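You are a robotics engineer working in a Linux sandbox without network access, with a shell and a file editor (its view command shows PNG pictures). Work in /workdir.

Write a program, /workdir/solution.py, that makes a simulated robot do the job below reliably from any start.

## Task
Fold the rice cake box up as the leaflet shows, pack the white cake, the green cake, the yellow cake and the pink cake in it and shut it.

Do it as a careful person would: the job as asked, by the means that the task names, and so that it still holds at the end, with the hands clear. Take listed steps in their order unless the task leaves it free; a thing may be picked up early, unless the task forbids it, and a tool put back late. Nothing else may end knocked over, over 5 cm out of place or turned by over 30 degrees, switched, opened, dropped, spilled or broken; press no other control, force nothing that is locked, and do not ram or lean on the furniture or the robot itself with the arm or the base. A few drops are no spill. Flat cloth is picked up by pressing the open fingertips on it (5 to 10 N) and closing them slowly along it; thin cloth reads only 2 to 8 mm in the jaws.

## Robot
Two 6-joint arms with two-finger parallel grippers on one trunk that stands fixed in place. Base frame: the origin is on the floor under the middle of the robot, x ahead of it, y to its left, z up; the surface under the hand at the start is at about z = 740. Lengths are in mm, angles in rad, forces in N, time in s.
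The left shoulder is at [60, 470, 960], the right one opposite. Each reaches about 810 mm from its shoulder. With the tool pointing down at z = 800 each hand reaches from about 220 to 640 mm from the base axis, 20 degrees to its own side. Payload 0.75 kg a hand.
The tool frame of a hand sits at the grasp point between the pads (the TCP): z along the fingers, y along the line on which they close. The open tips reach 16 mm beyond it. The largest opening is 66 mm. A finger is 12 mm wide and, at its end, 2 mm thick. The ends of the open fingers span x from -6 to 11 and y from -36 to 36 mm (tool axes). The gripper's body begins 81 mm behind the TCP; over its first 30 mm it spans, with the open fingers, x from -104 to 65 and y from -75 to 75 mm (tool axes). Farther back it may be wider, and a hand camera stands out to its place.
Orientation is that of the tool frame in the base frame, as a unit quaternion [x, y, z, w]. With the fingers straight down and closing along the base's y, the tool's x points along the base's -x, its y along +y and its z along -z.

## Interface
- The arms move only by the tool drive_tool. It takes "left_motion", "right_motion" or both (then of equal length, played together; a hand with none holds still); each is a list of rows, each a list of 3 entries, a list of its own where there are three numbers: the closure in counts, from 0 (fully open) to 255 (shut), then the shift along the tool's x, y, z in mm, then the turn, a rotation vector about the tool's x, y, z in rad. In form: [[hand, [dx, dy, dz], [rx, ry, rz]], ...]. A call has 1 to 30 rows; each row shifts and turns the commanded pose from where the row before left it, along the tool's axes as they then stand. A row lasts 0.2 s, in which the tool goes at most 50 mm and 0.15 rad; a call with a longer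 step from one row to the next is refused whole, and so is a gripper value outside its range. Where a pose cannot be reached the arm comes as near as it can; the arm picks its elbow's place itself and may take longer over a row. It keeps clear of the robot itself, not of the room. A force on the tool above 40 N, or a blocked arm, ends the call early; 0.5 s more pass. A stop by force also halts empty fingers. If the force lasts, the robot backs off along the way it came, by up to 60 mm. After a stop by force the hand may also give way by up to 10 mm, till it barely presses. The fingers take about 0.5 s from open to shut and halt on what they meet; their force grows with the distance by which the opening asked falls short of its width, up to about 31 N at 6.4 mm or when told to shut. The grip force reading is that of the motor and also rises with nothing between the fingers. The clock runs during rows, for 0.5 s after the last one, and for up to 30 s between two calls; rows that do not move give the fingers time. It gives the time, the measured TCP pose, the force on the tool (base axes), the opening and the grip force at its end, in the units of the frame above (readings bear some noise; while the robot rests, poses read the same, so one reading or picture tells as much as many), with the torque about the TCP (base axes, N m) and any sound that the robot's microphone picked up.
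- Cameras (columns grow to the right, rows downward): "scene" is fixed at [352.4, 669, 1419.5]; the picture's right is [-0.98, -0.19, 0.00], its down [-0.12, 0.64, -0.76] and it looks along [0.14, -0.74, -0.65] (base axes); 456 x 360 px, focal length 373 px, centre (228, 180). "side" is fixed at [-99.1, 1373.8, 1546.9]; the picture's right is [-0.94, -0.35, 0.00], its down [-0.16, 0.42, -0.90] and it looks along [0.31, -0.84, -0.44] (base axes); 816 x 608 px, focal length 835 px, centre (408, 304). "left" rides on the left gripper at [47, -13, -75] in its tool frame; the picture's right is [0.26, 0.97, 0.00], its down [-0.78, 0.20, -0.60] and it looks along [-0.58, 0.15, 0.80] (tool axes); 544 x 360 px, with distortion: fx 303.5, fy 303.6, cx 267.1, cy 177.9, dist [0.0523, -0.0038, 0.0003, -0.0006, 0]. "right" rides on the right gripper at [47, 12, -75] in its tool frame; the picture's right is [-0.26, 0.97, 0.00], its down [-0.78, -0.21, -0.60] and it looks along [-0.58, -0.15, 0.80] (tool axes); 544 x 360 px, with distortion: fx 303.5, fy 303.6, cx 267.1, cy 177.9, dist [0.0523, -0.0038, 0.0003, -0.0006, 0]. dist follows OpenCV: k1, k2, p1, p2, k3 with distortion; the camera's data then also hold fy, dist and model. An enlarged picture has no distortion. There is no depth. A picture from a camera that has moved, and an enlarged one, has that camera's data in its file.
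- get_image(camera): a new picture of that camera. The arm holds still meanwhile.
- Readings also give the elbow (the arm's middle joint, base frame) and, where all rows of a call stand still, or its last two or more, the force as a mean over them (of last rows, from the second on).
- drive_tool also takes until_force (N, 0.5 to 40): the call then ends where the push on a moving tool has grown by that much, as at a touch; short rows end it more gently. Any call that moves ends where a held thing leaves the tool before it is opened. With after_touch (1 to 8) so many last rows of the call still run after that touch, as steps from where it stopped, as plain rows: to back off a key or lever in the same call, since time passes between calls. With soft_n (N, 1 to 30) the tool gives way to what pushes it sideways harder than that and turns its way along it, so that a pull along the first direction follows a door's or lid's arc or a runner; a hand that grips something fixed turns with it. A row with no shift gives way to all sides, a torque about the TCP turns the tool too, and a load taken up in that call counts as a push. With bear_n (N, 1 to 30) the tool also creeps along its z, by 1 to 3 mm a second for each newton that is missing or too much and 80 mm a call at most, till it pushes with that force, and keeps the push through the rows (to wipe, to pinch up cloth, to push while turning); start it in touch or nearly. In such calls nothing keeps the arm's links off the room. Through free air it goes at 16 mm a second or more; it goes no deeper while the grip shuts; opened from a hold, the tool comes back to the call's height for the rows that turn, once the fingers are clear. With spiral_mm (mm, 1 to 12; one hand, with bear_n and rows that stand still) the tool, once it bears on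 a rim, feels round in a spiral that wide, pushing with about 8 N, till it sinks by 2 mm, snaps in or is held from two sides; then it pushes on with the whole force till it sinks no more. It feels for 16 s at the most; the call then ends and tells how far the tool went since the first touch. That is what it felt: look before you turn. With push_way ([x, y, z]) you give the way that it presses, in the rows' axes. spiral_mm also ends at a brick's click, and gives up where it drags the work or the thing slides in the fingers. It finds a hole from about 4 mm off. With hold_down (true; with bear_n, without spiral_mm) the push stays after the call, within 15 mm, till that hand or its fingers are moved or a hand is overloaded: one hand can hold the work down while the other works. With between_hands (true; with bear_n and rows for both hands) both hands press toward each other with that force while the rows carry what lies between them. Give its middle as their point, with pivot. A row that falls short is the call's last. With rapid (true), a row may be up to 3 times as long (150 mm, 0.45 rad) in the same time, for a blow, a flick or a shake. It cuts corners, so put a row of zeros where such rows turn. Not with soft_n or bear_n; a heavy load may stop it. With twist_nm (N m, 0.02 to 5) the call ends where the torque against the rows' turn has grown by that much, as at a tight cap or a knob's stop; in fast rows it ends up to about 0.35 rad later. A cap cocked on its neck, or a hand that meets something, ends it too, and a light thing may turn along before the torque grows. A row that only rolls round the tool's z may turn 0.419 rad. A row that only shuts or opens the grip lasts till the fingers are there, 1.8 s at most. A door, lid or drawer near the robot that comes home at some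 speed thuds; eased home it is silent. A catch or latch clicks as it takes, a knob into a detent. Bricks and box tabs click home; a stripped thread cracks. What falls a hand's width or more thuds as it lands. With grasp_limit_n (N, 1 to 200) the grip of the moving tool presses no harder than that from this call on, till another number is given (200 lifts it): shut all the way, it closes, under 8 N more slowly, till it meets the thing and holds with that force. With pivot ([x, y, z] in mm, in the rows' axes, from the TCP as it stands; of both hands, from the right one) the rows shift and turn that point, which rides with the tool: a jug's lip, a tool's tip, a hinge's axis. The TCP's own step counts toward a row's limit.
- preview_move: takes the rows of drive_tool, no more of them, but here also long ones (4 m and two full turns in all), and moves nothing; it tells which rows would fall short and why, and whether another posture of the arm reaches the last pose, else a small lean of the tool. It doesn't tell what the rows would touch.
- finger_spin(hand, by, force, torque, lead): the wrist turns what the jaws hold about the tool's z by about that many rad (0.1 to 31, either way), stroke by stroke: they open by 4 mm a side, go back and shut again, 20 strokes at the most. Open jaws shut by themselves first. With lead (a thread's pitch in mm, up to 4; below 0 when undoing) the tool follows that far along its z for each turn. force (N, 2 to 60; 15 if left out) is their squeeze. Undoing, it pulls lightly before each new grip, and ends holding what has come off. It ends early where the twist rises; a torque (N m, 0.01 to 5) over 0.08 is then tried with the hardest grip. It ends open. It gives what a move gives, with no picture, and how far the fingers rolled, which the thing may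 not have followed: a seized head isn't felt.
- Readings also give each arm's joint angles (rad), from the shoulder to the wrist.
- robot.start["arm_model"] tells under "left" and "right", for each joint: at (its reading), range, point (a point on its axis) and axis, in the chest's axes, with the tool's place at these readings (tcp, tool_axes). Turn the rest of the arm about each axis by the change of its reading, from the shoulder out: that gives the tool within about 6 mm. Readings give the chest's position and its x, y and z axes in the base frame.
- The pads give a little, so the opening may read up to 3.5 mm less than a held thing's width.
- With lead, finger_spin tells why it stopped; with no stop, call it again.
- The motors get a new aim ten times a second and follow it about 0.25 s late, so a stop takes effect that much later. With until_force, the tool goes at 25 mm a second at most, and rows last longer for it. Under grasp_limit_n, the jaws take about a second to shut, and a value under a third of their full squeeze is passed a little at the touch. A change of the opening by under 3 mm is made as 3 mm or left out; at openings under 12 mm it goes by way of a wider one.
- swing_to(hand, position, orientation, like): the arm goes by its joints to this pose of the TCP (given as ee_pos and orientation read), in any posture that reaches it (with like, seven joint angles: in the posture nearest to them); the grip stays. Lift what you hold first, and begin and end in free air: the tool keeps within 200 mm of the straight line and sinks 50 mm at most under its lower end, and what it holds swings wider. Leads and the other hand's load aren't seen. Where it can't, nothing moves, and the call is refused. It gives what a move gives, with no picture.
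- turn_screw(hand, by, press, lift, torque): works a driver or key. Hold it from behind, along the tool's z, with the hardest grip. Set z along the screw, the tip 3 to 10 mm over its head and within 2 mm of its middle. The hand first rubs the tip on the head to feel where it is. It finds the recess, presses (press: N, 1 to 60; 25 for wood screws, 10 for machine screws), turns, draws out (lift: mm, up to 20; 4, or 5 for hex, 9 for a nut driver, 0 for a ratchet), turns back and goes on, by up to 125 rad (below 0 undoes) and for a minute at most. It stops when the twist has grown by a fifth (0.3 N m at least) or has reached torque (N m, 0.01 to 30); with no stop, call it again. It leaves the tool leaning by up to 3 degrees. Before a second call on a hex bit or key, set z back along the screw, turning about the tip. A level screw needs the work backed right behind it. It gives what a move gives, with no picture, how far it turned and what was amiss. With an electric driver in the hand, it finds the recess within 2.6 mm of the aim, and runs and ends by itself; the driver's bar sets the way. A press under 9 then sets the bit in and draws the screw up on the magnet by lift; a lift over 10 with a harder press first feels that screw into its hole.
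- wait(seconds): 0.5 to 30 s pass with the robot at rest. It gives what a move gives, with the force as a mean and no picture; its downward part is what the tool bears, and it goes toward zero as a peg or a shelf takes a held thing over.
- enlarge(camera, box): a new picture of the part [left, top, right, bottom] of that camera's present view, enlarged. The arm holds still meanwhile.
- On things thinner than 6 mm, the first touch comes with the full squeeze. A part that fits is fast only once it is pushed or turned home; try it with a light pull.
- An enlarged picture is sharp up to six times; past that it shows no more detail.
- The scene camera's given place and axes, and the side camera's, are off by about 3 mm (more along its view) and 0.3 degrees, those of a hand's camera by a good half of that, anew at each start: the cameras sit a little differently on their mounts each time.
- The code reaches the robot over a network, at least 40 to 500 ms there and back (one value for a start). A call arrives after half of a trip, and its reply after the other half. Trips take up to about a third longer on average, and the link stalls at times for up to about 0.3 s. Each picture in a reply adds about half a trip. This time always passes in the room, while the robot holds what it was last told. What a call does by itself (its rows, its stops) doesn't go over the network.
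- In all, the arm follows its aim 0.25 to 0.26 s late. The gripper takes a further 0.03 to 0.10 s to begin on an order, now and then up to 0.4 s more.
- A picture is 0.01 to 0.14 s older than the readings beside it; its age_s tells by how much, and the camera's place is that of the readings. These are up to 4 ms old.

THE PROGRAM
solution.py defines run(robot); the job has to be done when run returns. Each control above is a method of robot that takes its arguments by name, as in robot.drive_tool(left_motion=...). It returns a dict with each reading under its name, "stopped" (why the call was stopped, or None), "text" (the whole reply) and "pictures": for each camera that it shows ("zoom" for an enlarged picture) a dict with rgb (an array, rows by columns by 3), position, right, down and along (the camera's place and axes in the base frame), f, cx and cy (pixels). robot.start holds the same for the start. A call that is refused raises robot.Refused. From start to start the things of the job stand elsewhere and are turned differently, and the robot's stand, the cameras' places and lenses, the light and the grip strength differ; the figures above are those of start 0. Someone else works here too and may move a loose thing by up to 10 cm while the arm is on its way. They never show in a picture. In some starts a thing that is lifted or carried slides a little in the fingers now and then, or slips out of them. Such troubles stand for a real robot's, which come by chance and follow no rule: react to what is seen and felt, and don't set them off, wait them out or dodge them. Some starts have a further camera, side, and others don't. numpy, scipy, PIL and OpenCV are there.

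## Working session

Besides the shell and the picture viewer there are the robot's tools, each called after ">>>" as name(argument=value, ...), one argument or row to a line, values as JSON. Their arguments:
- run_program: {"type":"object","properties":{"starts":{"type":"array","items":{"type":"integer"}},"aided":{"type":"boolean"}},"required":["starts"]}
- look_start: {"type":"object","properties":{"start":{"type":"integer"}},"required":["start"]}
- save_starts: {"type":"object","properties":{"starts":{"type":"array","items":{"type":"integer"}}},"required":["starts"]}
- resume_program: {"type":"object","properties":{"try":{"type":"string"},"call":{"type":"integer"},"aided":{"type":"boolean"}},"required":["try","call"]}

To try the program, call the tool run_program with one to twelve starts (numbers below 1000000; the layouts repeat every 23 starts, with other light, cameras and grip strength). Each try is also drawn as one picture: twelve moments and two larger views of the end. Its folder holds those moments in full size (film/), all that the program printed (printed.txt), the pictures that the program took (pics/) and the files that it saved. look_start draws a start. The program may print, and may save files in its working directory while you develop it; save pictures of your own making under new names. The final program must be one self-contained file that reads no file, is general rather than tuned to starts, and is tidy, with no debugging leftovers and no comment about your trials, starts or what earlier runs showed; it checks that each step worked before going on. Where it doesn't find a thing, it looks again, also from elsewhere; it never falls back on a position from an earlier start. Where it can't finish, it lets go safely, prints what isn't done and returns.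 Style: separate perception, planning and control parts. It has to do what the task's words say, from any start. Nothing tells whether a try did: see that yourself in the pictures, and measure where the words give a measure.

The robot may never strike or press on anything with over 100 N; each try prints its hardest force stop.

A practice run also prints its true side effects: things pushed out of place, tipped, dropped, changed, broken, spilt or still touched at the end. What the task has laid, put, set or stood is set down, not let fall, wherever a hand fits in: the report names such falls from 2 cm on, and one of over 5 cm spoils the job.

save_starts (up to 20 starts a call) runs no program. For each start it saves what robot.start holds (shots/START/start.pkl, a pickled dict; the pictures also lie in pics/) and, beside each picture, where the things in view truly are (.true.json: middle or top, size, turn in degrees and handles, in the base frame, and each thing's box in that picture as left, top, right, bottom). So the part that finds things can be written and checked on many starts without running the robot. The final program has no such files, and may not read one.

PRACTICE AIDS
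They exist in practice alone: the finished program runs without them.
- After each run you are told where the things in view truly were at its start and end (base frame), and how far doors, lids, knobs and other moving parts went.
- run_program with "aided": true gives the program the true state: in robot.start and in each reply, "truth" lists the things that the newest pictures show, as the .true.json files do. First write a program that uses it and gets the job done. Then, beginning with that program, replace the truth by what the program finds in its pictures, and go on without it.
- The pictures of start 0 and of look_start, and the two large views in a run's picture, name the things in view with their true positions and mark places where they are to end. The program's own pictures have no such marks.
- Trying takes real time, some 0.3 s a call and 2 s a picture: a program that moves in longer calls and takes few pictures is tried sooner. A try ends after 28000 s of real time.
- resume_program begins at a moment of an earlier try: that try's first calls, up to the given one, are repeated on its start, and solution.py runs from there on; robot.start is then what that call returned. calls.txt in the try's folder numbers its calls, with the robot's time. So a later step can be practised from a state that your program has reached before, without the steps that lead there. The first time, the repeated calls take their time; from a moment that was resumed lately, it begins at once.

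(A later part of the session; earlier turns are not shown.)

```bash
cd /workdir; cat src/p5_job.py
```

```text
# ======================================================================================
# The job
# ======================================================================================

class Workplace:
    """Both hands and all cameras at the table: looking, getting to the work, and making room for it."""

    LOOKOUTS = {"left": vec(290, 430, TABLE + 330), "right": vec(290, -260, TABLE + 330)}

    def __init__(self, robot):
        self.link = Link(robot)
        chest = np.array(robot.start["chest position"])
        self.tracker = Tracker({name: Arm(robot.start["arm_model"][name], chest) for name in HANDS})
        self.eyes, self.room = Eyes(self.link, self.tracker), Room()
        self.planner = Planner(self.tracker, self.room)
        self.hands = {name: Hand(name, self.link, self.tracker) for name in HANDS}
        self.agenda = []

    @property
    def angles(self):
        return self.tracker.angles

    @property
    def locked(self):
        """Whether the inner wall stands upright inside the front wall."""
        angles = self.angles
        return angles["front"] > 80 and angles["front"] + angles["top"] + angles["inner"] > 255

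    def travel(self, hand, aim, T=np.eye(4), posture=Posture(1, 1), laden=False):
        """Takes the hand through free air to an aim in the frame T."""
        hand.frame, hand.flip = T, posture.flip
        goal = hand.readings(aim, posture.bend)
        if goal[4] * hand.servo.q[4] < 0:
            self.pass_to(hand, self.aloft(hand, hand.servo.q), aim.gap, laden)
            hand.swing(self.aloft(hand, goal))
        self.pass_to(hand, goal, aim.gap, laden)

    def aloft(self, hand, q):
        """The same posture with the shoulder raised till the hand is well above the box."""
        q = q.copy()
        while self.tracker.tool(hand.name, q)[2, 3] < TABLE + 225:
            q[1] -= 0.03
        return q

    def pass_to(self, hand, q, gap, laden):
        tools = self.planner.passage(hand.name, hand.servo.q, q, laden)
        hand.go(*[hand.in_work(tool, gap) for tool in tools], step=45, spin=0.14, ramp=10, learn=0.6, laden=laden)

    def view(self, hand, eye, target):
        """Points the hand's camera from eye at target, unless it does so already."""
        aim, tool = viewpoint(self.eyes.mounts[hand.name], eye, target), hand.tool
        if np.linalg.norm(tool[:3, 3] - tool_of(aim)[:3, 3]) > 35 or np.linalg.norm(rotvec_of(aim.R.T @ tool[:3, :3])) > 0.25:
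            self.travel(hand, aim)

    def park(self, *names):
        """Takes these hands out of the way, to where they watch the box."""
        for name in names:
            self.view(self.hands[name], self.LOOKOUTS[name], edge_points(self.tracker.frames).mean(axis=0))

    def look(self, guesses=({},), cameras=HANDS):
        """Finds the box without moving the hands; tells whether that worked."""
        self.tracker.loosen(4, 1.5)
        pictures = self.eyes.pictures(cameras)
        if self.eyes.track(pictures, guesses):
            return True
        pictures += self.eyes.pictures([name for name in (*HANDS, *self.eyes.fixed) if name not in cameras], 450)
        place = place_of(self.tracker.box)
        return self.eyes.search(pictures, place, 140, place[2] + np.arange(-60, 61, 4), guesses)

    def see(self, guesses=({},), cameras=HANDS):
        """Finds the box, from elsewhere if need be."""
        if self.look(guesses, cameras):
            return
        for shift in (vec(0, 0, 0), vec(110, 0, 30)):
            for name, hand in self.hands.items():
                self.view(hand, self.LOOKOUTS[name] + shift, apply(self.tracker.box, 50 * U))
            if self.look(guesses):
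                return
        raise Failure("the box cannot be found")

    def reach_for(self, plan, names):
        """Brings these hands to the start of the plan and looks; tells whether the box is as planned."""
        self.park(*[name for name in HANDS if name not in names])
        for name in names:
            self.travel(self.hands[name], plan.way.keys[name][0], self.tracker.box, plan.postures[name])
        self.see(cameras=HANDS if len(names) == 1 else (*HANDS, "scene"))
        for name in names:
            hand, start = self.hands[name], plan.way.keys[name][0]
            hand.frame = self.tracker.box
            if np.linalg.norm(hand.aim.tip - start.tip) > 18 or np.linalg.norm(rotvec_of(start.R.T @ hand.aim.R)) > 0.15:
                return False
        return True

    def approach(self, task, names=None):
        """Gets to the start of a task; gives the plan, fitted to the panels as they were last seen."""
        for _ in range(4):
            plan = self.make_room(task)
            if self.reach_for(plan, names or list(plan.way.keys)):
                return plan._replace(way=task(self.angles)[plan.index])
        raise Failure("the box does not stay in its place")

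    def make_room(self, task):
        """Moves the box if the task cannot be done where it is; gives the plan for the task."""
        for _ in range(4):
            ways = task(self.angles)
            plan = self.planner.choose(ways, self.tracker.box)
            if plan.margin >= Planner.ENOUGH:
                return plan
            route = self.planner.route([ways] + [later(TYPICAL) for later in self.agenda])
            if len(route) < 2:
                break
            while len(route) > 1:
                route = self.slide(route)
        plan = self.planner.choose(task(self.angles), self.tracker.box)
        if plan.margin < 0:
            raise Failure("there is no place within reach to work on the box")
        return plan

    def slides(self, route):
        moves = inverse(self.tracker.box) @ on_table(*route[1:].T)
        return [Slide(name, self.locked, moves) for name in HANDS]

    def slide(self, route):
        """Moves the box along as much of the route as one grip allows; gives the rest of the route."""
        for count in range(len(route), 1, -1):
            plan = self.planner.choose(self.slides(route[:count]), self.tracker.box)
            if plan.margin > (6 if count > 2 else -5):
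                break
        else:
            raise Failure("the box is out of reach")
        name, = plan.way.keys
        if not self.reach_for(plan, [name]):
            return []
        hand, way = self.hands[name], self.slides(route[:count])[plan.index]
        path = [aim._replace(gap=0.0 if self.locked else OPEN) for aim in way.keys[name][2:-1]]
        if self.locked:
            hand.pinch(way.way_in)
            press = 0.0
        else:
            hand.go(way.way_in[1], learn=0.8)
            press = 9.0
            hand.go(path[0], path[0]._replace(load=pressing(press)), step=4, ramp=4)
        hold = inverse(hand.tool) @ self.tracker.box
        drag = 0.3 * press * unit(np.diff([aim.tip for aim in path], axis=0))
        hand.go(*[aim._replace(load=pressing(press) + np.r_[f, 0, 0, 0]) for aim, f in zip(path[1:], drag)],
                step=15, spin=0.08, hold=1)
        self.tracker.assume_place(place_of(hand.tool @ hold), 6, 4)
        hand.servo = hand.servo._replace(load=np.zeros(6))
        hand.go(hand.in_work(hand.tool, hand.servo.gap))
        hand.release(distance=80 - hand.aim.tip[2])
        self.see()
        astray = np.abs(place_of(inverse(on_table(*route[count - 1])) @ self.tracker.box)) > (20, 20, 10)
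        return [] if astray.any() else route[count - 1:]

    def free_hands(self):
        """After a stop: opens the hands and draws them back."""
        for hand in self.hands.values():
            if hand.tool[2, 3] < TABLE + 220:
                try:
                    hand.release(min(OPEN, hand.gap + 14), 20)
                    hand.go(shifted(backed(hand.aim, 25), 35 * UP))
                except Stopped:
                    continue


class Job(Workplace):
    """The steps of the job. Each does its work again until the cameras show it done."""

    def __init__(self, robot):
        super().__init__(robot)
        self.cakes = {}

    def steps(self):
        """What is to be done, each with its method and the task that needs room."""
        def panel(name, **rests):
            return f"raising the {name}", partial(self.raise_panel, name, **rests), partial(Straddle.ways, name)

        ears = [f"{side} {end} ear" for end in ("front", "back") for side in HANDS]
        return [
            ("finding the blank", self.survey, None),
            *[panel(f"{side} side", wanted=81, enough=72, fold=160) for side in HANDS],
            *[(f"folding in the {name}", partial(self.fold_ear, name), partial(EarRoll.ways, name)) for name in ears],
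            ("locking the front wall", self.lock_front, FrontRoll.ways),
            *[panel(f"{side} wing", wanted=86, enough=82, fold=169) for side in HANDS],
            panel("flap", wanted=60, enough=52, fold=135),
            ("creasing the back wall", self.crease_back, TipBack.ways),
            *[(f"packing the {name} cake", partial(self.pack, name), partial(Place.ways, [name])) for name in CAKES],
            ("shutting the lid", self.shut, Closing.ways),
        ]

    def persist(self, attempt, done, tries, guesses=lambda: ({},)):
        """Makes attempts until done() holds; tells whether it does in the end."""
        for count in range(tries):
            if done():
                return True
            try:
                attempt(count)
            except Stopped:
                self.free_hands()
                self.tracker.loosen(10, 5)
                self.see(guesses())
        return done()

    # ---- finding things ----------------------------------------------------------------

    def survey(self):
        """Finds the blank, the arms' errors, the cakes and the obstacles."""
        eyes, everywhere = self.eyes, (vec(400, 100), 270, np.arange(-180, 180, 5))
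        pictures = list(eyes.fixed.values())
        if not eyes.search(pictures, *everywhere):
            for name, hand in self.hands.items():
                self.view(hand, self.LOOKOUTS[name], vec(400, 100, TABLE))
            if not eyes.search([eyes.picture(name) for name in (*HANDS, *eyes.fixed)], *everywhere):
                raise Failure("the blank cannot be found")
        self.park(*HANDS)
        for name, hand in self.hands.items():
            for aim in [None] + self.planner.tour(name, eyes.mounts[name], hand.servo.q, 4):
                if aim:
                    self.travel(hand, aim)
                views = eyes.pictures([name, "scene"])
                pictures.append(views[0])
                if not eyes.track(views):
                    self.see()
            self.park(name)
        pictures += self.survey_cakes(pictures)
        self.room.carve(eyes.views(pictures), self.tracker.frames, list(self.cakes.values()))

    def survey_cakes(self, pictures):
        """Notes where the cakes are; gives the further pictures that this took."""
        def on_board(x, y):
            return TABLE + BOARD_THICKNESS

        finds = [self.eyes.find_cake(name, pictures, vec(430, 0), 450, on_board) for name in ("yellow", "green")]
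        centre = np.mean([cake[:2] for cake in finds if cake] or [(430, -200)], axis=0)
        closer = [self.view_from_above(centre, turned) for turned in (-35, 35)]
        finds = {name: self.eyes.find_cake(name, closer, centre, 200, on_board) for name in CAKES}
        self.cakes = {name: cake for name, cake in finds.items() if cake}
        return closer

    def view_from_above(self, place, turned=0.0):
        """A picture of this place by the right hand's camera."""
        hand, target = self.hands["right"], vec(*place[:2], TABLE)
        away = (target - hand.arm.shoulder) * vec(1, 1, 0)
        back = max(170, np.linalg.norm(away) - 430)
        self.view(hand, target - back * turn(UP, turned * 170 / back) @ unit(away) + 300 * UP, target)
        return self.eyes.picture("right")

    def inside(self, x, y, spare=0.0):
        u, v, _ = apply(inverse(self.tracker.box), (x, y, TABLE))
        return abs(u - 1.6) < 77 - spare and abs(v) < 85 - spare

    def floor_at(self, x, y):
        return TABLE + (CARD if self.inside(x, y) else BOARD_THICKNESS if self.room.raised(x, y) else 0)

    def find_cake(self, name):
        """Looks for the cake where it was last seen, then farther and from elsewhere."""
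        last = vec(*self.cakes[name][:2]) if name in self.cakes else vec(430, -150)
        cake = self.eyes.find_cake(name, [self.view_from_above(last)], last, 140, self.floor_at)
        for place in (last, self.tracker.box[:2, 3], vec(400, -250)):
            if cake is None:
                pictures = [self.view_from_above(place, 30), *map(self.eyes.picture, ("left", *self.eyes.fixed))]
                cake = self.eyes.find_cake(name, pictures, place, 330, self.floor_at)
        if cake is None:
            raise Failure(f"the {name} cake cannot be found")
        self.cakes[name] = cake

    # ---- folding -----------------------------------------------------------------------

    def raise_panel(self, name, wanted, enough, fold):
        """Folds a side, a wing or the flap beyond upright till it rests at the wanted angle."""
        def guesses(*rests):
            ears = {ear: (min(self.angles[ear], -12), 14) for ear in HINGES if PANELS[ear].parent == name}
            return [{name: (rest, 7), **(ears if rest > 60 else {})} for rest in rests]

        def attempt(count):
            plan = self.approach(partial(Straddle.ways, name))
            way, (hand,) = plan.way, plan.way.keys
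            stroke = Stroke(self.hands[hand], way)
            stroke.seat()
            rest = max(way.angle, spring_back(stroke.pry() if way.flat else stroke.fold(fold)))
            stroke.leave()
            self.tracker.loosen(5, 2)
            self.see(guesses(rest, *([(rest + way.angle) / 2] if rest > way.angle + 25 else []), way.angle))

        self.persist(attempt, lambda: self.angles[name] >= enough, 8, lambda: guesses(self.angles[name], 25, 50, 75))
        self.persist(attempt, lambda: not enough <= self.angles[name] < wanted, 2, lambda: guesses(self.angles[name]))
        if self.angles[name] < enough:
            raise Failure(f"the {name} does not stay up")

    def fold_ear(self, name):
        def attempt(count):
            way = self.approach(partial(EarRoll.ways, name)).way
            hand = self.hands[next(iter(way.keys))]
            hand.pinch([way.aim(way.angle, 36.0, 28), way.aim(way.angle, 36.0)])
            fold = min(160 + 3 * count, 166)
            hand.go(*map(way.aim, np.linspace(way.angle, fold, 22)[1:]), spin=0.149, hold=1)
            hand.go(*map(way.aim, np.linspace(fold, 92, 9)[1:]), spin=0.149)
            hand.release(30.0, 48)
            self.tracker.loosen(6, 4)
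            self.see([{name: (angle, 8)} for angle in (80, 55, way.angle)])

        def guesses():
            return [{name: (angle, 10)} for angle in (self.angles[name], 25, 55, 80)]

        if not self.persist(attempt, lambda: self.angles[name] >= 77, 4, guesses) and self.angles[name] < 70:
            raise Failure(f"the {name} does not stay in")

    def lock_front(self):
        """Rolls the front wall up and over the ears, and clicks the inner wall's tabs into their slots."""
        left, right = self.hands.values()

        def stages(*rests):
            return [dict(zip(("front", "top", "inner"), ((a, spread) for a in angles))) for *angles, spread in rests]

        flat, curled, loose, home = (3, 0, 0, 5), (50, 45, 2, 8), (54, 55, 33, 9), (90, 82, 98, 3)

        def attempt(count):
            plan = self.approach(FrontRoll.ways, ["left"])
            way, wall = plan.way, self.angles["left side"]
            left.pinch(way.way_in)
            left.go(way.hold(0))
            self.tracker.assume_angle("left side", 90, 2)
            self.travel(right, way.over, left.frame, plan.postures["right"])
            self.look(cameras=("right", "scene"))
            right.frame = self.tracker.box
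            if self.angles["top"] + self.angles["inner"] < 50:
                self.curl_front(way)
            clicks = self.link.clicks
            self.tuck_front(way)
            left.release()
            self.tracker.assume_angle("left side", max(wall, 84), 4)
            self.see(stages(home) if self.link.clicks >= clicks + 2 else stages(home, loose, curled, flat))

        if not self.persist(attempt, lambda: self.locked, 4, lambda: stages(loose, curled, flat, home)):
            raise Failure("the inner wall does not click in")

    def curl_front(self, way):
        left, right = self.hands.values()
        left.go(way.hold(8), spin=0.05, hold=1)
        right.go(way.lifter((-196, 22)), learn=0.8)
        right.go(way.lifter((-190, 9)), learn=0.5)
        drive({left: [way.hold(tilt) for tilt in (8, 3, 0)],
               right: [way.lifter((-178, 9)), way.raising(21), way.raising(25)]}, step=6)
        right.go(*map(way.raising, range(31, 62, 6)), *way.curling(), step=9)
        right.go(*way.leaving(), step=20)

    def tuck_front(self, way):
        right, entering = self.hands["right"], way.entering()
        right.go(*entering[:2], learn=0.8)
        right.go(*entering[2:], step=10)
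        right.go(*[way.tucking(*stage) for stage in ((195, 17, 3), (210, 12, 6), (220, 8, 6))], step=5, hold=1)
        right.go(*[way.tucking(*stage) for stage in ((230, 4, 5), (240, 0, 5), (248, 0, 4))], step=4, hold=1)
        right.ask(0.0)
        right.go(way.clamp(0, 2), hold=1, grasp_limit_n=FULL_SQUEEZE)
        right.go(way.clamp(8), spin=0.05, hold=1)
        right.go(way.clamp(-2, 3), spin=0.05, hold=1)
        right.release(40.0, 70)

    def crease_back(self):
        def guesses():
            return [{"back": (back, 7), "lid": (2, 3)} for back in (30, 10, 48)]

        def attempt(count):
            way = self.approach(TipBack.ways).way
            hand = self.hands[next(iter(way.keys))]
            hand.pinch(way.way_in)
            hand.go(*[way.aim(angle, 4) for angle in np.linspace(0, 97, 15)[1:]], hold=2)
            hand.go(*[way.aim(angle, angle / 25) for angle in np.linspace(97, 0, 13)[1:]], spin=0.149, hold=1)
            hand.release()
            self.tracker.loosen(8, 3)
            self.see(guesses())

        if not self.persist(attempt, lambda: self.angles["back"] >= 20, 3, guesses):
            raise Failure("the back wall does not take a crease")

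    # ---- packing -----------------------------------------------------------------------

    def packed(self, name):
        return name in self.cakes and self.inside(*self.cakes[name][:2], spare=22)

    def pack(self, name):
        def attempt(count):
            self.make_room(partial(Place.ways, [name]))
            self.park("left")
            self.find_cake(name)
            if not self.packed(name):
                pick = self.pick_up(name)
                if pick:
                    self.set_down(name, pick)

        if not self.persist(attempt, lambda: self.packed(name), 6):
            raise Failure(f"the {name} cake does not get into the box")
        self.room.measure([cake for other, cake in self.cakes.items() if not self.packed(other)])

    def pick_up(self, name):
        """Takes the cake with a lean that also suits its slot; gives the plan, or None if it has not got it."""
        hand, cake = self.hands["right"], self.cakes[name]
        self.room.measure([other for key, other in self.cakes.items() if key != name and not self.packed(key)])
        options = []
        for pitch in Place.PITCHES:
            plan = self.planner.choose([Pick(yaw, pitch) for yaw in (0, 90, 180, 270)], cake.frame)
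            margin = min(plan.margin, self.planner.choose([Place([name], pitch)], self.tracker.box).margin)
            options.append((min(margin, Planner.COMFORT) - abs(pitch - 22) / 5, margin, pitch, plan))
        _, margin, _, plan = max(options)
        if margin < -5:
            raise Failure(f"the {name} cake is out of reach")
        over, grip, lifted = plan.way.keys["right"]
        self.travel(hand, over, cake.frame)
        seen = self.eyes.find_cake(name, [self.eyes.picture("right")], cake, 40, self.floor_at)
        if seen is None or np.hypot(seen.x - cake.x, seen.y - cake.y) > 20:
            return None
        self.cakes[name] = seen._replace(yaw=cake.yaw + (seen.yaw - cake.yaw + 45) % 90 - 45)
        hand.frame = self.cakes[name].frame
        hand.go(backed(grip, 32), learn=0.8)
        hand.go(grip, step=12, learn=0.6)
        hand.grip(0.0, 8, grasp_limit_n=3)
        if not CAKE_SIZE[0] - 6 < hand.gap < CAKE_SIZE[0] + 6:
            hand.release(OPEN, 70)
            return None
        hand.go(lifted._replace(gap=0.0), step=20, laden=True)
        return plan

    def set_down(self, name, pick):
        """Sets the held cake into its slot, or back where it was if the slot is no longer within reach."""
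        hand, way, home = self.hands["right"], Place([name], pick.way.pitch), self.cakes[name].frame
        for _ in range(3):
            self.travel(hand, way.aim(name, 66), self.tracker.box, laden=True)
            if not self.look() or self.planner.choose([way], self.tracker.box).margin < -5:
                break
            hand.frame = self.tracker.box
            if np.linalg.norm(hand.aim.tip - way.aim(name, 66).tip) < 12:
                hand.go(way.aim(name, 52), way.aim(name, 12), step=15, learn=0.6, laden=True)
                self.lower(way.aim(name, 1))
                self.look()
                slot = apply(self.tracker.box, (*SLOTS[name], 0))
                self.cakes[name] = self.eyes.find_cake(name, self.eyes.pictures(HANDS), slot, 40, self.floor_at) \
                    or self.cakes[name]
                return
        self.travel(hand, pick.way.keys["right"][2]._replace(gap=0.0), home, laden=True)
        self.lower(pick.way.grip._replace(gap=0.0))
        self.see()

    def lower(self, aim):
        hand = self.hands["right"]
        hand.go(aim, step=5, laden=True)
        hand.grip(hand.gap + 7)
        hand.go(shifted(hand.aim, 18 * UP), shifted(hand.aim, 85 * UP), step=15, learn=0.6)

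    # ---- shutting ----------------------------------------------------------------------

    def shut(self):
        left, right = self.hands.values()

        def guesses():
            stages = (88, 93, 88, 3), (75, 70, 75, 7), (62, 45, 72, 8), (55, 20, 72, 8), (35, 5, 72, 8)
            return [dict(zip(("back", "lid", "flap"), ((a, spread) for a in angles))) for *angles, spread in stages]

        def attempt(count):
            way = self.approach(Closing.ways).way
            drive({left: [way.behind], right: [way.tucker((-98, 38))]}, learn=0.8)
            right.go(way.tucker((-87, 36)), step=10, learn=0.5)
            left.go(*way.raising(), way.on_lid(70, 22, 44), step=16)
            left.go(*[way.on_lid(*stage) for stage in ((82, 26, 44), (90, 32, 45), (91, 45, 48))], step=8)
            left.go(way.on_lid(91, 55, 52), way.on_lid(91, 62, 53), step=6, hold=1)
            self.tracker.assume_angle("back", 90, 2)
            self.tracker.assume_angle("lid", 60, 5)
            if self.look(cameras=(*HANDS, "scene")):
                left.frame = right.frame = self.tracker.box
            self.tuck_flap(way, self.angles["back"] + self.angles["lid"] - 90, self.angles["flap"])
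            self.park(*HANDS)
            self.see(guesses(), (*HANDS, "scene"))

        if not self.persist(attempt, lambda: self.angles["back"] > 82 and self.angles["back"] + self.angles["lid"] > 175,
                            3, guesses):
            raise Failure("the lid does not stay shut")

    def tuck_flap(self, way, lid, flap):
        left, right = self.hands.values()

        def on_flap(*stage):
            return way.tucker(way.flap_point(*stage))

        touch = way.flap_point(lid, flap, 25)
        right.go(*map(way.tucker, ((-98, 50), touch + (-30, 0), touch + (-8, 6))), step=15, learn=0.6)
        right.go(*[on_flap(lid + 4 * k, flap + (110 - flap) * k, 25) for k in (0, 0.5, 1)], step=6, hold=1)
        drive({left: [way.on_lid(90, 70, 52), way.on_lid(90, 78, 50)],
               right: [on_flap(72, 108, 24), on_flap(79, 103, 17)]}, step=5, hold=1)
        drive({left: [way.on_lid(90, 82, 50, 1), way.on_lid(90, 84, 50, 1)],
               right: [way.tucker((-85, 66)), way.tucker((-100, 75))]}, step=5, hold=1)
        right.go(way.tucker((-80, 100)), way.tucker((-50, 85)), step=15, learn=0.6)
        right.go(way.tucker((-50, 55), 2), step=6, hold=1)
        left.go(*way.away(), step=15)
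        right.go(way.tucker((-55, 80)), way.tucker((-120, 150)), step=15)


def run(robot):
    job = Job(robot)
    steps = job.steps()
    for number, (_, step, _) in enumerate(steps):
        job.agenda = [task for _, _, task in steps[number:] if task]
        try:
            step()
        except (Failure, Stopped, robot.Refused) as trouble:
            job.free_hands()
            print(f"Given up: {trouble}. Not done: {', '.join(what for what, _, _ in steps[number:])}.")
            return
    print("The box is folded, packed and shut.")
```

```bash
cd /workdir; cat src/p2_perception.py
```

```text
# ======================================================================================
# Perception
# ======================================================================================

LIT = 3.9
Fit = namedtuple("Fit", "state covariance agree seen")
Match = namedtuple("Match", "panel local normal target reach noise weight")


class Cake(namedtuple("Cake", "x y yaw floor score")):
    @property
    def frame(self):
        return frame(turn(UP, self.yaw), (self.x, self.y, self.floor))


class Picture:
    """A camera picture as redness, blueness and brightness, all on a log scale."""

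    def __init__(self, name, data, q=None):
        self.name, self.q = name, q
        self.focal = vec(data["f"], data.get("fy", data["f"]))
        self.centre = vec(data["cx"], data["cy"]) - 0.5
        self.distortion = data.get("dist", np.zeros(5))
        R = np.column_stack([data["right"], data["down"], data["along"]])
        self.nominal = self.pose = frame(Rotation.from_matrix(R).as_matrix(), data["position"])
        rgb = cv2.GaussianBlur(data["rgb"].astype("f4"), (0, 0), 0.7) + 12
        self.colour = np.log(np.dstack([rgb[..., 0] / rgb[..., 1], rgb[..., 2] / rgb[..., 1], rgb.mean(axis=2)]))
        self.size = vec(*rgb.shape[1::-1])

    @property
    def eye(self):
        return self.pose[:3, 3]

    def project(self, points):
        """Pixels of the points; those behind or far beside the lens land outside the picture."""
        p = (points - self.eye) @ self.pose[:3, :3]
        depth = np.maximum(p[..., 2], 1e-3)
        x, y = np.clip(p[..., 0] / depth, -3, 3), np.clip(p[..., 1] / depth, -3, 3)
        r2 = np.minimum(x * x + y * y, 4)
        k1, k2, p1, p2, _ = self.distortion
        gain = 1 + k1 * r2 + k2 * r2 * r2
        return self.centre + self.focal * np.stack([x * gain + 2 * p1 * x * y + p2 * (r2 + 2 * x * x),
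                                                    y * gain + p1 * (r2 + 2 * y * y) + 2 * p2 * x * y], axis=-1)

    def covers(self, pixels, border=4):
        return np.all((pixels > border) & (pixels < self.size - 1 - border), axis=-1)

    def shadow(self, points, z):
        """Where the rays through the points meet the level z."""
        rays = points - self.eye
        return (self.eye + rays * ((z - self.eye[2]) / np.minimum(rays[:, 2], -1e-3))[:, None])[:, :2]

    def from_above(self, image, centre, half, step, z):
        """The image laid onto the level z, on a grid of 2 * half + 1 cells indexed by x and y."""
        x, y = np.meshgrid(*(c + step * np.arange(-half, half + 1) for c in centre[:2]), indexing="ij")
        return sample(image, self.project(np.dstack([x, y, np.full(x.shape, z)])))


def sample(image, pixels):
    """The image at a two-dimensional array of pixels, zero outside it."""
    return cv2.remap(image.astype("f4", copy=False), pixels.astype("f4"), None, cv2.INTER_LINEAR)


def block(start, size=6):
    return slice(start, start + size)


class Tracker:
    """Kalman filter over the box's pose, its hinge angles and the errors of the cameras and arms.

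    It is fed with the box's edges as the pictures show them. Each arm has errors in its joint
    readings, its camera mount and its foot, and a small one that changes with the posture.
    """

    BOX, ANGLES = block(0), block(6, 14)
    FIXED = {"scene": block(20), "side": block(26)}
    OFFSET, MOUNT, FOOT, LOCAL = ({"left": block(32 + i), "right": block(56 + i)} for i in (0, 6, 12, 18))
    LOCAL_SPREAD = vec(1.2, 1.2, 1.2, 0.005, 0.005, 0.005)

    def __init__(self, arms):
        self.arms, self.postures = arms, {}
        self.state, spread = np.zeros(80), np.full(80, 0.002)
        spread[self.BOX] = 30, 30, 0.2, 0.001, 0.001, 0.2
        for part in self.FIXED.values():
            spread[part] = 3, 3, 4, 0.005, 0.005, 0.005
        for hand in HANDS:
            spread[self.OFFSET[hand]] = 0.02, 0.015, 0.02, 0.05, 0.04, 0.05
            spread[self.MOUNT[hand]] = 1.3, 1.3, 1.3, 0.003, 0.003, 0.003
            spread[self.FOOT[hand]] = 2, 2, 2, 0.004, 0.004, 0.002
            spread[self.LOCAL[hand]] = self.LOCAL_SPREAD
        self.covariance = np.diag(spread ** 2)

    @property
    def box(self):
        x = self.state
        return frame(rotation([x[3], x[4], 0]) @ rotation([0, 0, x[5]]), x[:3] + TABLE * UP)

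    @property
    def angles(self):
        return dict(zip(HINGES, np.degrees(self.state[self.ANGLES])))

    @property
    def frames(self):
        return panel_frames(self.box, self.angles)

    def assume(self, index, value, spread):
        self.covariance[index, :] = self.covariance[:, index] = 0
        self.state[index], self.covariance[index, index] = value, spread ** 2

    def assume_place(self, place, mm, degrees):
        self.assume(0, place[0], mm)
        self.assume(1, place[1], mm)
        self.assume(5, np.radians(place[2]), np.radians(degrees))

    def assume_angle(self, name, angle, spread):
        self.assume(self.ANGLES.start + HINGES.index(name), np.radians(angle), np.radians(spread))

    def loosen(self, mm, degrees):
        """Allows for the box having shifted and turned, and for its raised panels having given a little."""
        spread = np.zeros(len(self.state))
        spread[[0, 1, 5]] = mm, mm, np.radians(degrees)
        spread[self.ANGLES] = np.radians(1.5) * (np.abs(self.state[self.ANGLES]) > np.radians(2))
        self.covariance += np.diag(spread ** 2)

    def note_posture(self, hand, q):
        """Forgets the arm's posture-bound error as far as the posture has changed."""
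        moved = np.linalg.norm((q - self.postures.get(hand, q)) * vec(1.5, 1.5, 1.5, 0.7, 0.7, 0.7))
        kept, part = np.exp(-moved / 0.7), self.LOCAL[hand]
        self.state[part] *= kept
        self.covariance[part, :] *= kept
        self.covariance[:, part] *= kept
        self.covariance[part, part] += np.diag(self.LOCAL_SPREAD ** 2 * (1 - kept ** 2))
        self.postures[hand] = q

    def foot(self, hand):
        x = self.state[self.FOOT[hand]]
        return frame(np.eye(3), x[:3]) @ about(rotation(x[3:]), self.arms[hand].shoulder)

    def tool(self, hand, q):
        """Where the tool truly is at these joint readings."""
        offset, local = self.state[self.OFFSET[hand]], self.state[self.LOCAL[hand]]
        return self.foot(hand) @ self.arms[hand].forward(q + offset) @ nudge(local)

    def readings(self, hand, tool, bend):
        """The joint readings at which the tool truly is there, or as near as it can come."""
        arm = self.arms[hand]
        T = inverse(self.foot(hand)) @ tool @ inverse(nudge(self.state[self.LOCAL[hand]]))
        q = wrap(arm.solve(T[:3, 3], T[:3, :3], bend)[0] - self.state[self.OFFSET[hand]])
        return np.clip(q, arm.limits[:, 0] + 0.02, arm.limits[:, 1] - 0.02)

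    def place(self, picture):
        """Corrects the picture's camera pose; gives the camera's twist for each state entry."""
        moves, name = np.zeros((len(self.state), 6)), picture.name
        if name in self.FIXED:
            lens = self.FIXED[name]
            picture.pose = picture.nominal @ nudge(self.state[lens])
        else:
            arm, lens, tool = self.arms[name], self.MOUNT[name], self.tool(name, picture.q)
            picture.pose = tool @ inverse(arm.forward(picture.q)) @ picture.nominal @ nudge(self.state[lens])
            _, points, directions = arm.chain(picture.q + self.state[self.OFFSET[name]])
            moves[self.OFFSET[name]] = np.hstack([np.cross(points, directions), directions])
            moves[self.FOOT[name]] = twists(np.eye(3), arm.shoulder)
            moves[self.LOCAL[name]] = twists(tool[:3, :3], tool[:3, 3])
        moves[lens] = twists(picture.pose[:3, :3], picture.eye)
        return moves

    def jacobian(self, picture, frames, panel, points, normal):
        """The points' pixels, and how far each state entry moves them along the normals."""
        moves = -self.place(picture)
        moves[self.BOX] = twists(np.eye(3), frames[0, :3, 3])
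        for row, (T, name) in enumerate(zip(frames[1:], HINGES), self.ANGLES.start):
            axis = T[:3, :3] @ PANELS[name].axis
            moves[row] = np.r_[np.cross(apply(T, PANELS[name].pivot), axis), axis]
        pixels = picture.project(points)
        slope = np.stack([dot(picture.project(points + 0.1 * d) - pixels, normal) / 0.1 for d in np.eye(3)], axis=1)
        J = np.hstack([slope, np.cross(points, slope)]) @ moves.T
        J[:, self.ANGLES] *= MOVED_BY[panel]
        return pixels, J

    def match(self, picture, frames, limit):
        """Looks for each expected edge across itself; gives the finds and how many could be seen."""
        self.place(picture)
        edges = silhouette(picture.eye, frames)
        pixels = picture.project(edges.point)
        tangent = picture.project(edges.point + edges.along) - pixels
        scale = picture.focal[0] / np.maximum((edges.point - picture.eye) @ picture.pose[:3, 2], 1)
        usable = picture.covers(pixels) & (np.linalg.norm(tangent, axis=1) > 0.25 * scale)
        if usable.sum() < 5:
            return None, 0
        edges = Silhouette(*(a[usable] for a in edges))
        pixels, tangent, scale = pixels[usable], unit(tangent[usable]), scale[usable]
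        normal = tangent[:, ::-1] * vec(-1, 1)
        normal *= np.sign(dot(normal, picture.project(edges.point + edges.across) - pixels))[:, None]
        J = self.jacobian(picture, frames, edges.panel, edges.point, normal)[1]
        reach = np.clip(3 * np.sqrt(dot(J @ self.covariance, J)) + 1.5, 2.5, limit)
        offset, strength, lit = strongest_edges(picture, pixels, tangent, normal, reach, edges.on_table)
        noise = np.hypot(0.5, np.where(edges.on_table, 0.3, 1.2) * scale)
        weight = np.where(edges.on_table, 1, 0.5 if limit < 15 else 0.1)
        found = (edges.panel, edges.local, normal, pixels + normal * offset[:, None], reach, noise, weight)
        return Match(*(a[strength > 1] for a in found)), float(weight[lit].sum())

    def fit(self, pictures, rounds=7):
        """The update that these pictures would give; the filter itself is left as it was."""
        prior, prior_weight = self.state.copy(), np.linalg.inv(self.covariance)
        for limit in np.maximum(2.5, 50 * 0.55 ** np.arange(rounds)):
            frames = self.frames
            matches, seen = zip(*(self.match(picture, frames, limit) for picture in pictures))
            for iteration in range(3):
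                weight, pull, agree = prior_weight.copy(), prior_weight @ (self.state - prior), 0.0
                frames = self.frames
                for picture, m in zip(pictures, matches):
                    if m is None or len(m.panel) < 5:
                        continue
                    points = apply_each(frames[m.panel], m.local)
                    pixels, J = self.jacobian(picture, frames, m.panel, points, m.normal)
                    miss = dot(pixels - m.target, m.normal)
                    spread = np.maximum(m.noise, m.reach / 4 * 0.65 ** iteration)
                    trust = 0.5 * m.weight / (1 + (miss / spread) ** 2) ** 2 / spread ** 2
                    weight += (J.T * trust) @ J
                    pull += (J.T * trust) @ miss
                    agree += m.weight[np.abs(miss) < 1.5 * m.noise].sum()
                self.state = self.state - np.linalg.solve(weight, pull)
        covariance = np.linalg.inv(weight)
        state, self.state = self.state, prior
        return Fit(state, (covariance + covariance.T) / 2, agree, sum(seen))

    def update(self, pictures, guesses=({},)):
        """Takes in the pictures if the box is where it is expected.

        Each guess maps hinges to an angle and its spread; the one that fits best is taken.
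        """
        state, covariance, fits = self.state, self.covariance, []
        for guess in guesses:
            self.state, self.covariance = state.copy(), covariance.copy()
            for name, (angle, spread) in guess.items():
                self.assume_angle(name, angle, spread)
            fits.append(self.fit(pictures))
        best = max(fits, key=lambda fit: fit.agree - 0.4 * fit.seen)
        good = best.agree >= max(25, 0.45 * best.seen)
        self.state, self.covariance = best[:2] if good else (state, covariance)
        for picture in pictures:
            self.place(picture)
        return good


def strongest_edges(picture, pixels, tangent, normal, reach, on_table):
    """Offset and strength of the best edge along each normal, and whether the place is lit.

    Card is redder than the table; against other card only its brightness differs.
    """
    width = 3 if reach.max() > 6 else 2
    offsets = np.arange(-np.ceil(reach.max()) - width, np.ceil(reach.max()) + width + 0.1)
    lines = pixels[:, None] + normal[:, None] * offsets[None, :, None]
    profile = sum(sample(picture.colour, lines + tangent[:, None] * side) for side in (-2, 0, 2)) / 3
    sums = np.cumsum(np.pad(profile, ((0, 0), (1, 0), (0, 0))), axis=1)
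    at = np.arange(width, len(offsets) - width)
    offsets = offsets[at]
    inner, outer = (sums[:, at] - sums[:, at - width]) / width, (sums[:, at + width + 1] - sums[:, at + 1]) / width
    lit = (inner[..., 2] > LIT) & (outer[..., 2] > LIT) & picture.covers(lines[:, at], width)
    step = inner - outer
    strength = lit * np.where(on_table[:, None], step[..., 0] / 0.05, np.abs(step[..., 2]) / 0.08)
    nearness = (1 - 0.35 * np.abs(offsets) / reach[:, None]) * (np.abs(offsets) <= reach[:, None])
    best, rows = np.argmax(np.minimum(strength, 3 + 0.1 * strength) * nearness, axis=1), np.arange(len(pixels))
    for _ in range(3):
        best = np.clip(best, 1, len(offsets) - 2)
        before, here, after = (strength[rows, best + i] for i in (-1, 0, 1))
        peak = offsets[best] + np.clip(0.5 * (after - before) / np.maximum(2 * here - before - after, 1e-6), -1, 1)
        best = best + np.argmax([before, here + 1e-6, after], axis=0) - 1
    return peak, here, lit[:, len(offsets) // 2]


def search_box(pictures, angles, centre, reach, headings, step=4.0):
    """The place within reach of centre where the box's outline best fits the pictures."""
    size, cells = int(350 / step), int(reach / step)
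    slopes = []
    for picture in pictures:
        colour = picture.from_above(picture.colour, centre, size + cells, step, TABLE)
        lit = ndimage.binary_erosion(colour[..., 2] > LIT, iterations=2)
        slope = -np.dstack(np.gradient(cv2.GaussianBlur(colour[..., 0], (0, 0), 0.8))) * lit[..., None]
        slope /= np.maximum(np.linalg.norm(slope, axis=2, keepdims=True), 0.03)
        slopes.append(cv2.GaussianBlur(slope.astype("f4"), (0, 0), 0.8))
    finds = []
    for heading in headings:
        frames, score = panel_frames(on_table(*centre[:2], heading), angles), 0
        for picture, slope in zip(pictures, slopes):
            edges = silhouette(picture.eye, frames)
            at, ahead, out = (picture.shadow(edges.point + d, TABLE) for d in (0, edges.along, edges.across))
            normal = unit(ahead - at)[:, ::-1] * vec(-1, 1)
            normal *= np.sign(dot(normal, out - at))[:, None]
            cell = np.round((at - centre[:2]) / step).astype(int) + size
            keep = edges.on_table & np.all((cell >= 0) & (cell <= 2 * size), axis=1)
            template = np.zeros((2 * size + 1, 2 * size + 1, 2), "f4")
            np.add.at(template, tuple(cell[keep].T), normal[keep])
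            score = score + cv2.matchTemplate(slope, template, cv2.TM_CCORR)
        cell = vec(*np.unravel_index(score.argmax(), score.shape))
        finds.append((score.max(), *(centre[:2] + (cell - cells) * step), heading))
    return vec(*max(finds)[1:])


def table_colour(picture, frames):
    """The colour of the table round the box, or None where too little of it shows."""
    edges = silhouette(picture.eye, frames)
    pixels = picture.project((edges.point + 15 * edges.across)[edges.on_table])
    pixels = pixels[picture.covers(pixels)].astype(int)
    colours = picture.colour[pixels[:, 1], pixels[:, 0]]
    colours = colours[colours[:, 2] > LIT + 0.4]
    return np.median(colours, axis=0) if len(colours) >= 50 else None


def bare_table(picture, table):
    """The pixels that show the table."""
    red, blue, light = np.moveaxis(cv2.GaussianBlur(picture.colour, (0, 0), 1.0) - table, 2, 0)
    mask = ((np.abs(red) < 0.04) & (np.abs(blue) < 0.055) & (light > -0.6) & (light < 0.3)).astype("u1")
    mask = cv2.morphologyEx(mask, cv2.MORPH_OPEN, np.ones((5, 5), "u1"))
    return cv2.morphologyEx(mask, cv2.MORPH_CLOSE, np.ones((3, 3), "u1"))


def cake_evidence(picture, table, name):
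    """+1 where a pixel has the cake's colour, -1 where it has not, 0 where it is too dark to tell."""
    red, blue, _ = np.moveaxis(picture.colour - table, 2, 0)
    member = {
        "white": (blue > 0.025) & (red > 0.0) & (red < 0.19) & (red < 0.06 + 2 * blue),
        "green": (blue < -0.13) & (red < 0.07),
        "yellow": (red > 0.09) & (blue < -0.06 - 1.3 * red),
        "pink": (red > 0.21) & (blue > 0.05) & (red < 0.25 + 2.2 * blue),
    }[name]
    lit = picture.colour[..., 2] > (LIT + 0.4 if name == "white" else LIT)
    return np.where(member, 1.0, -1.0) * lit


def cake_template(picture, centre, yaw, top, step, size):
    """A cake's outline as the camera sees it at the level of its top: +1 within, -1 round it."""
    radius = 4.0
    corners = np.array(list(itertools.product((-0.5, 0.5), (-0.5, 0.5), (-1, 0))))
    corners = corners * (vec(*CAKE_SIZE) - 2 * radius) - radius * UP
    points = picture.shadow(corners @ turn(UP, yaw).T + vec(*centre[:2], top), top)
    hull = cv2.convexHull(np.round(((points - centre[:2]) / step + size)[:, ::-1] * 16).clip(-1e5, 1e5).astype("i4"))
    outside = cv2.fillConvexPoly(np.ones((2 * size + 1, 2 * size + 1), "u1"), hull, 0, shift=4)
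    depth = radius - (cv2.distanceTransform(outside, cv2.DIST_L2, 5) + 0.5 * outside) * step
    within, around = depth > 0, (depth <= 0) & (depth > -12)
    return (within / within.sum() - around / max(around.sum(), 1)).astype("f4") / 2


def search_cake(views, name, centre, floor, reach, step, yaws):
    """The cake's best place near centre in views of (picture, table colour); its score is 1 at most."""
    size, cells, top = int(80 / step), int(reach / step), floor + CAKE_SIZE[2]
    maps = [picture.from_above(cake_evidence(picture, table, name), centre, size + cells, step, top)
            for picture, table in views]
    finds = []
    for yaw in yaws:
        scores = np.array([
            cv2.matchTemplate(evidence, cake_template(picture, centre, yaw, top, step, size), cv2.TM_CCORR)
            for (picture, _), evidence in zip(views, maps)])
        cell = np.unravel_index(scores.sum(axis=0).argmax(), scores.shape[1:])
        each = scores[:, cell[0], cell[1]]
        finds.append((each.sum(), Cake(*(centre[:2] + (vec(*cell) - cells) * step), yaw, floor, each.max())))
    return max(finds)[1]


class Room:
    """The obstacles on the table: whatever no picture shows to be clear, and the robot's stand."""

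    CORNER, CELL, SHAPE = vec(0, -700, TABLE), 10.0, (95, 140, 40)
    EDGE = 210.0

    def __init__(self):
        self.cells = self.CORNER + self.CELL * np.moveaxis(np.indices(self.SHAPE, "f4"), 0, -1)
        self.heights = np.zeros(self.SHAPE[:2])
        self.measure([])

    def carve(self, views, frames, cakes):
        """Finds the height of every place from views of (picture, table colour) of the flat blank."""
        levels = self.cells[:, :, ::2]
        clear = np.zeros(levels.shape[:3], bool)
        for picture, table in views:
            pixels = picture.project(levels).reshape(len(levels), -1, 2)
            clear |= (sample(bare_table(picture, table), pixels) > 0.9).reshape(clear.shape)
        heights = np.where(clear.any(axis=2), clear.argmax(axis=2), levels.shape[2]) * 2 * self.CELL
        ground = self.cells[:, :, 0]
        from_blank = apply(inverse(frames[0]), ground.reshape(-1, 3))
        blank = sum(in_polygon(panel.outline, from_blank) for panel in PANELS.values()).reshape(heights.shape)
        heights[ndimage.binary_dilation(blank) | (ground[..., 0] < self.EDGE)] = 0
        heights *= ndimage.binary_opening(heights > 0, np.ones((3, 3)))
        board = np.linalg.norm(ground[..., :2] - np.mean([cake[:2] for cake in cakes], axis=0), axis=2) < 185
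        self.heights = np.where(board, np.minimum(heights, BOARD_THICKNESS + 8), heights)
        self.measure(cakes)

    def measure(self, cakes):
        """Works out the distance from every cell to the nearest obstacle."""
        solid = self.cells[..., 2] < TABLE + self.heights[..., None]
        solid |= np.all((self.cells >= STAND_LOW - 4) & (self.cells <= STAND_HIGH), axis=-1)
        for cake in cakes:
            near = np.linalg.norm(self.cells[..., :2] - cake[:2], axis=-1) < 32
            solid |= near & (self.cells[..., 2] < cake.floor + CAKE_SIZE[2])
        self.distance = ndimage.distance_transform_edt(~solid, sampling=self.CELL).astype("f4")

    def clearance(self, points):
        cells = np.moveaxis((points - self.CORNER) / self.CELL, -1, 0)
        return ndimage.map_coordinates(self.distance, cells, order=1, mode="nearest") - 2

    def raised(self, x, y):
        return self.heights[tuple(np.round((vec(x, y) - self.CORNER[:2]) / self.CELL).astype(int))] > 0


class Eyes:
    """Takes pictures and finds the box and the cakes in them."""

    def __init__(self, link, tracker):
        self.link, self.tracker = link, tracker
        start = link.reading["pictures"]
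        self.fixed = {name: Picture(name, start[name]) for name in Tracker.FIXED if name in start}
        self.mounts = {hand: inverse(tracker.arms[hand].forward(link.joints(hand))) @ Picture(hand, start[hand]).pose
                       for hand in HANDS}
        self.table = {}

    def picture(self, name, centre=None, half=300.0):
        """A new picture; a fixed camera's is enlarged round centre, if that is given."""
        if name in self.fixed and centre is not None:
            whole = self.fixed[name]
            depth = max((centre - whole.eye) @ whole.pose[:3, 2], 1)
            extent = whole.size * min(0.5, whole.focal[0] * half / depth / whole.size[0])
            middle = np.clip(whole.project(centre), extent, whole.size - extent)
            box = [int(round(v)) for v in (*(middle - extent), *(middle + extent))]
            picture = Picture(name, self.link.call("enlarge", camera=name, box=box)["pictures"]["zoom"])
        else:
            picture = Picture(name, self.link.call("get_image", camera=name)["pictures"][name])
        if name in HANDS:
            picture.q = self.link.joints(name)
            self.tracker.note_posture(name, picture.q)
        self.tracker.place(picture)
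        return picture

    def pictures(self, names, half=300.0):
        centre = edge_points(self.tracker.frames).mean(axis=0)
        return [self.picture(name, centre, half) for name in names]

    def track(self, pictures, guesses=({},)):
        """Follows the box into these pictures; tells whether it was found."""
        if not self.tracker.update(pictures, guesses):
            return False
        for picture in pictures:
            colour = table_colour(picture, self.tracker.frames)
            if colour is not None:
                self.table.setdefault(picture.name, []).append(colour)
        return True

    def search(self, pictures, centre, reach, headings, guesses=({},)):
        """Finds the box anew; tells whether it was found."""
        before = place_of(self.tracker.box)
        angles = {**self.tracker.angles, **{name: angle for name, (angle, _) in guesses[0].items()}}
        self.tracker.assume_place(search_box(pictures, angles, centre, reach, headings), 6, 2)
        found = self.track(pictures, guesses)
        if not found:
            self.tracker.assume_place(before, 10, 4)
        return found

    def views(self, pictures):
        """The pictures whose camera's table colour is known, each with that colour."""
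        for picture in pictures:
            self.tracker.place(picture)
        return [(p, np.median(self.table[p.name], axis=0)) for p in pictures if p.name in self.table]

    def find_cake(self, name, pictures, centre, reach, floor_at):
        """The cake within reach of centre, or None; floor_at(x, y) tells what it would lie on."""
        views, centre = self.views(pictures), vec(*centre[:2])
        cake = search_cake(views, name, centre, floor_at(*centre), reach, 3.0, (0, 30, 60))
        for reach, step, yaws in ((24, 2.0, np.arange(-45, 45, 9)), (6, 1.0, np.arange(-9, 10, 3))):
            cake = search_cake(views, name, vec(*cake[:2]), floor_at(*cake[:2]), reach, step, cake.yaw + yaws)
        return cake if cake.score > 0.5 else None
```

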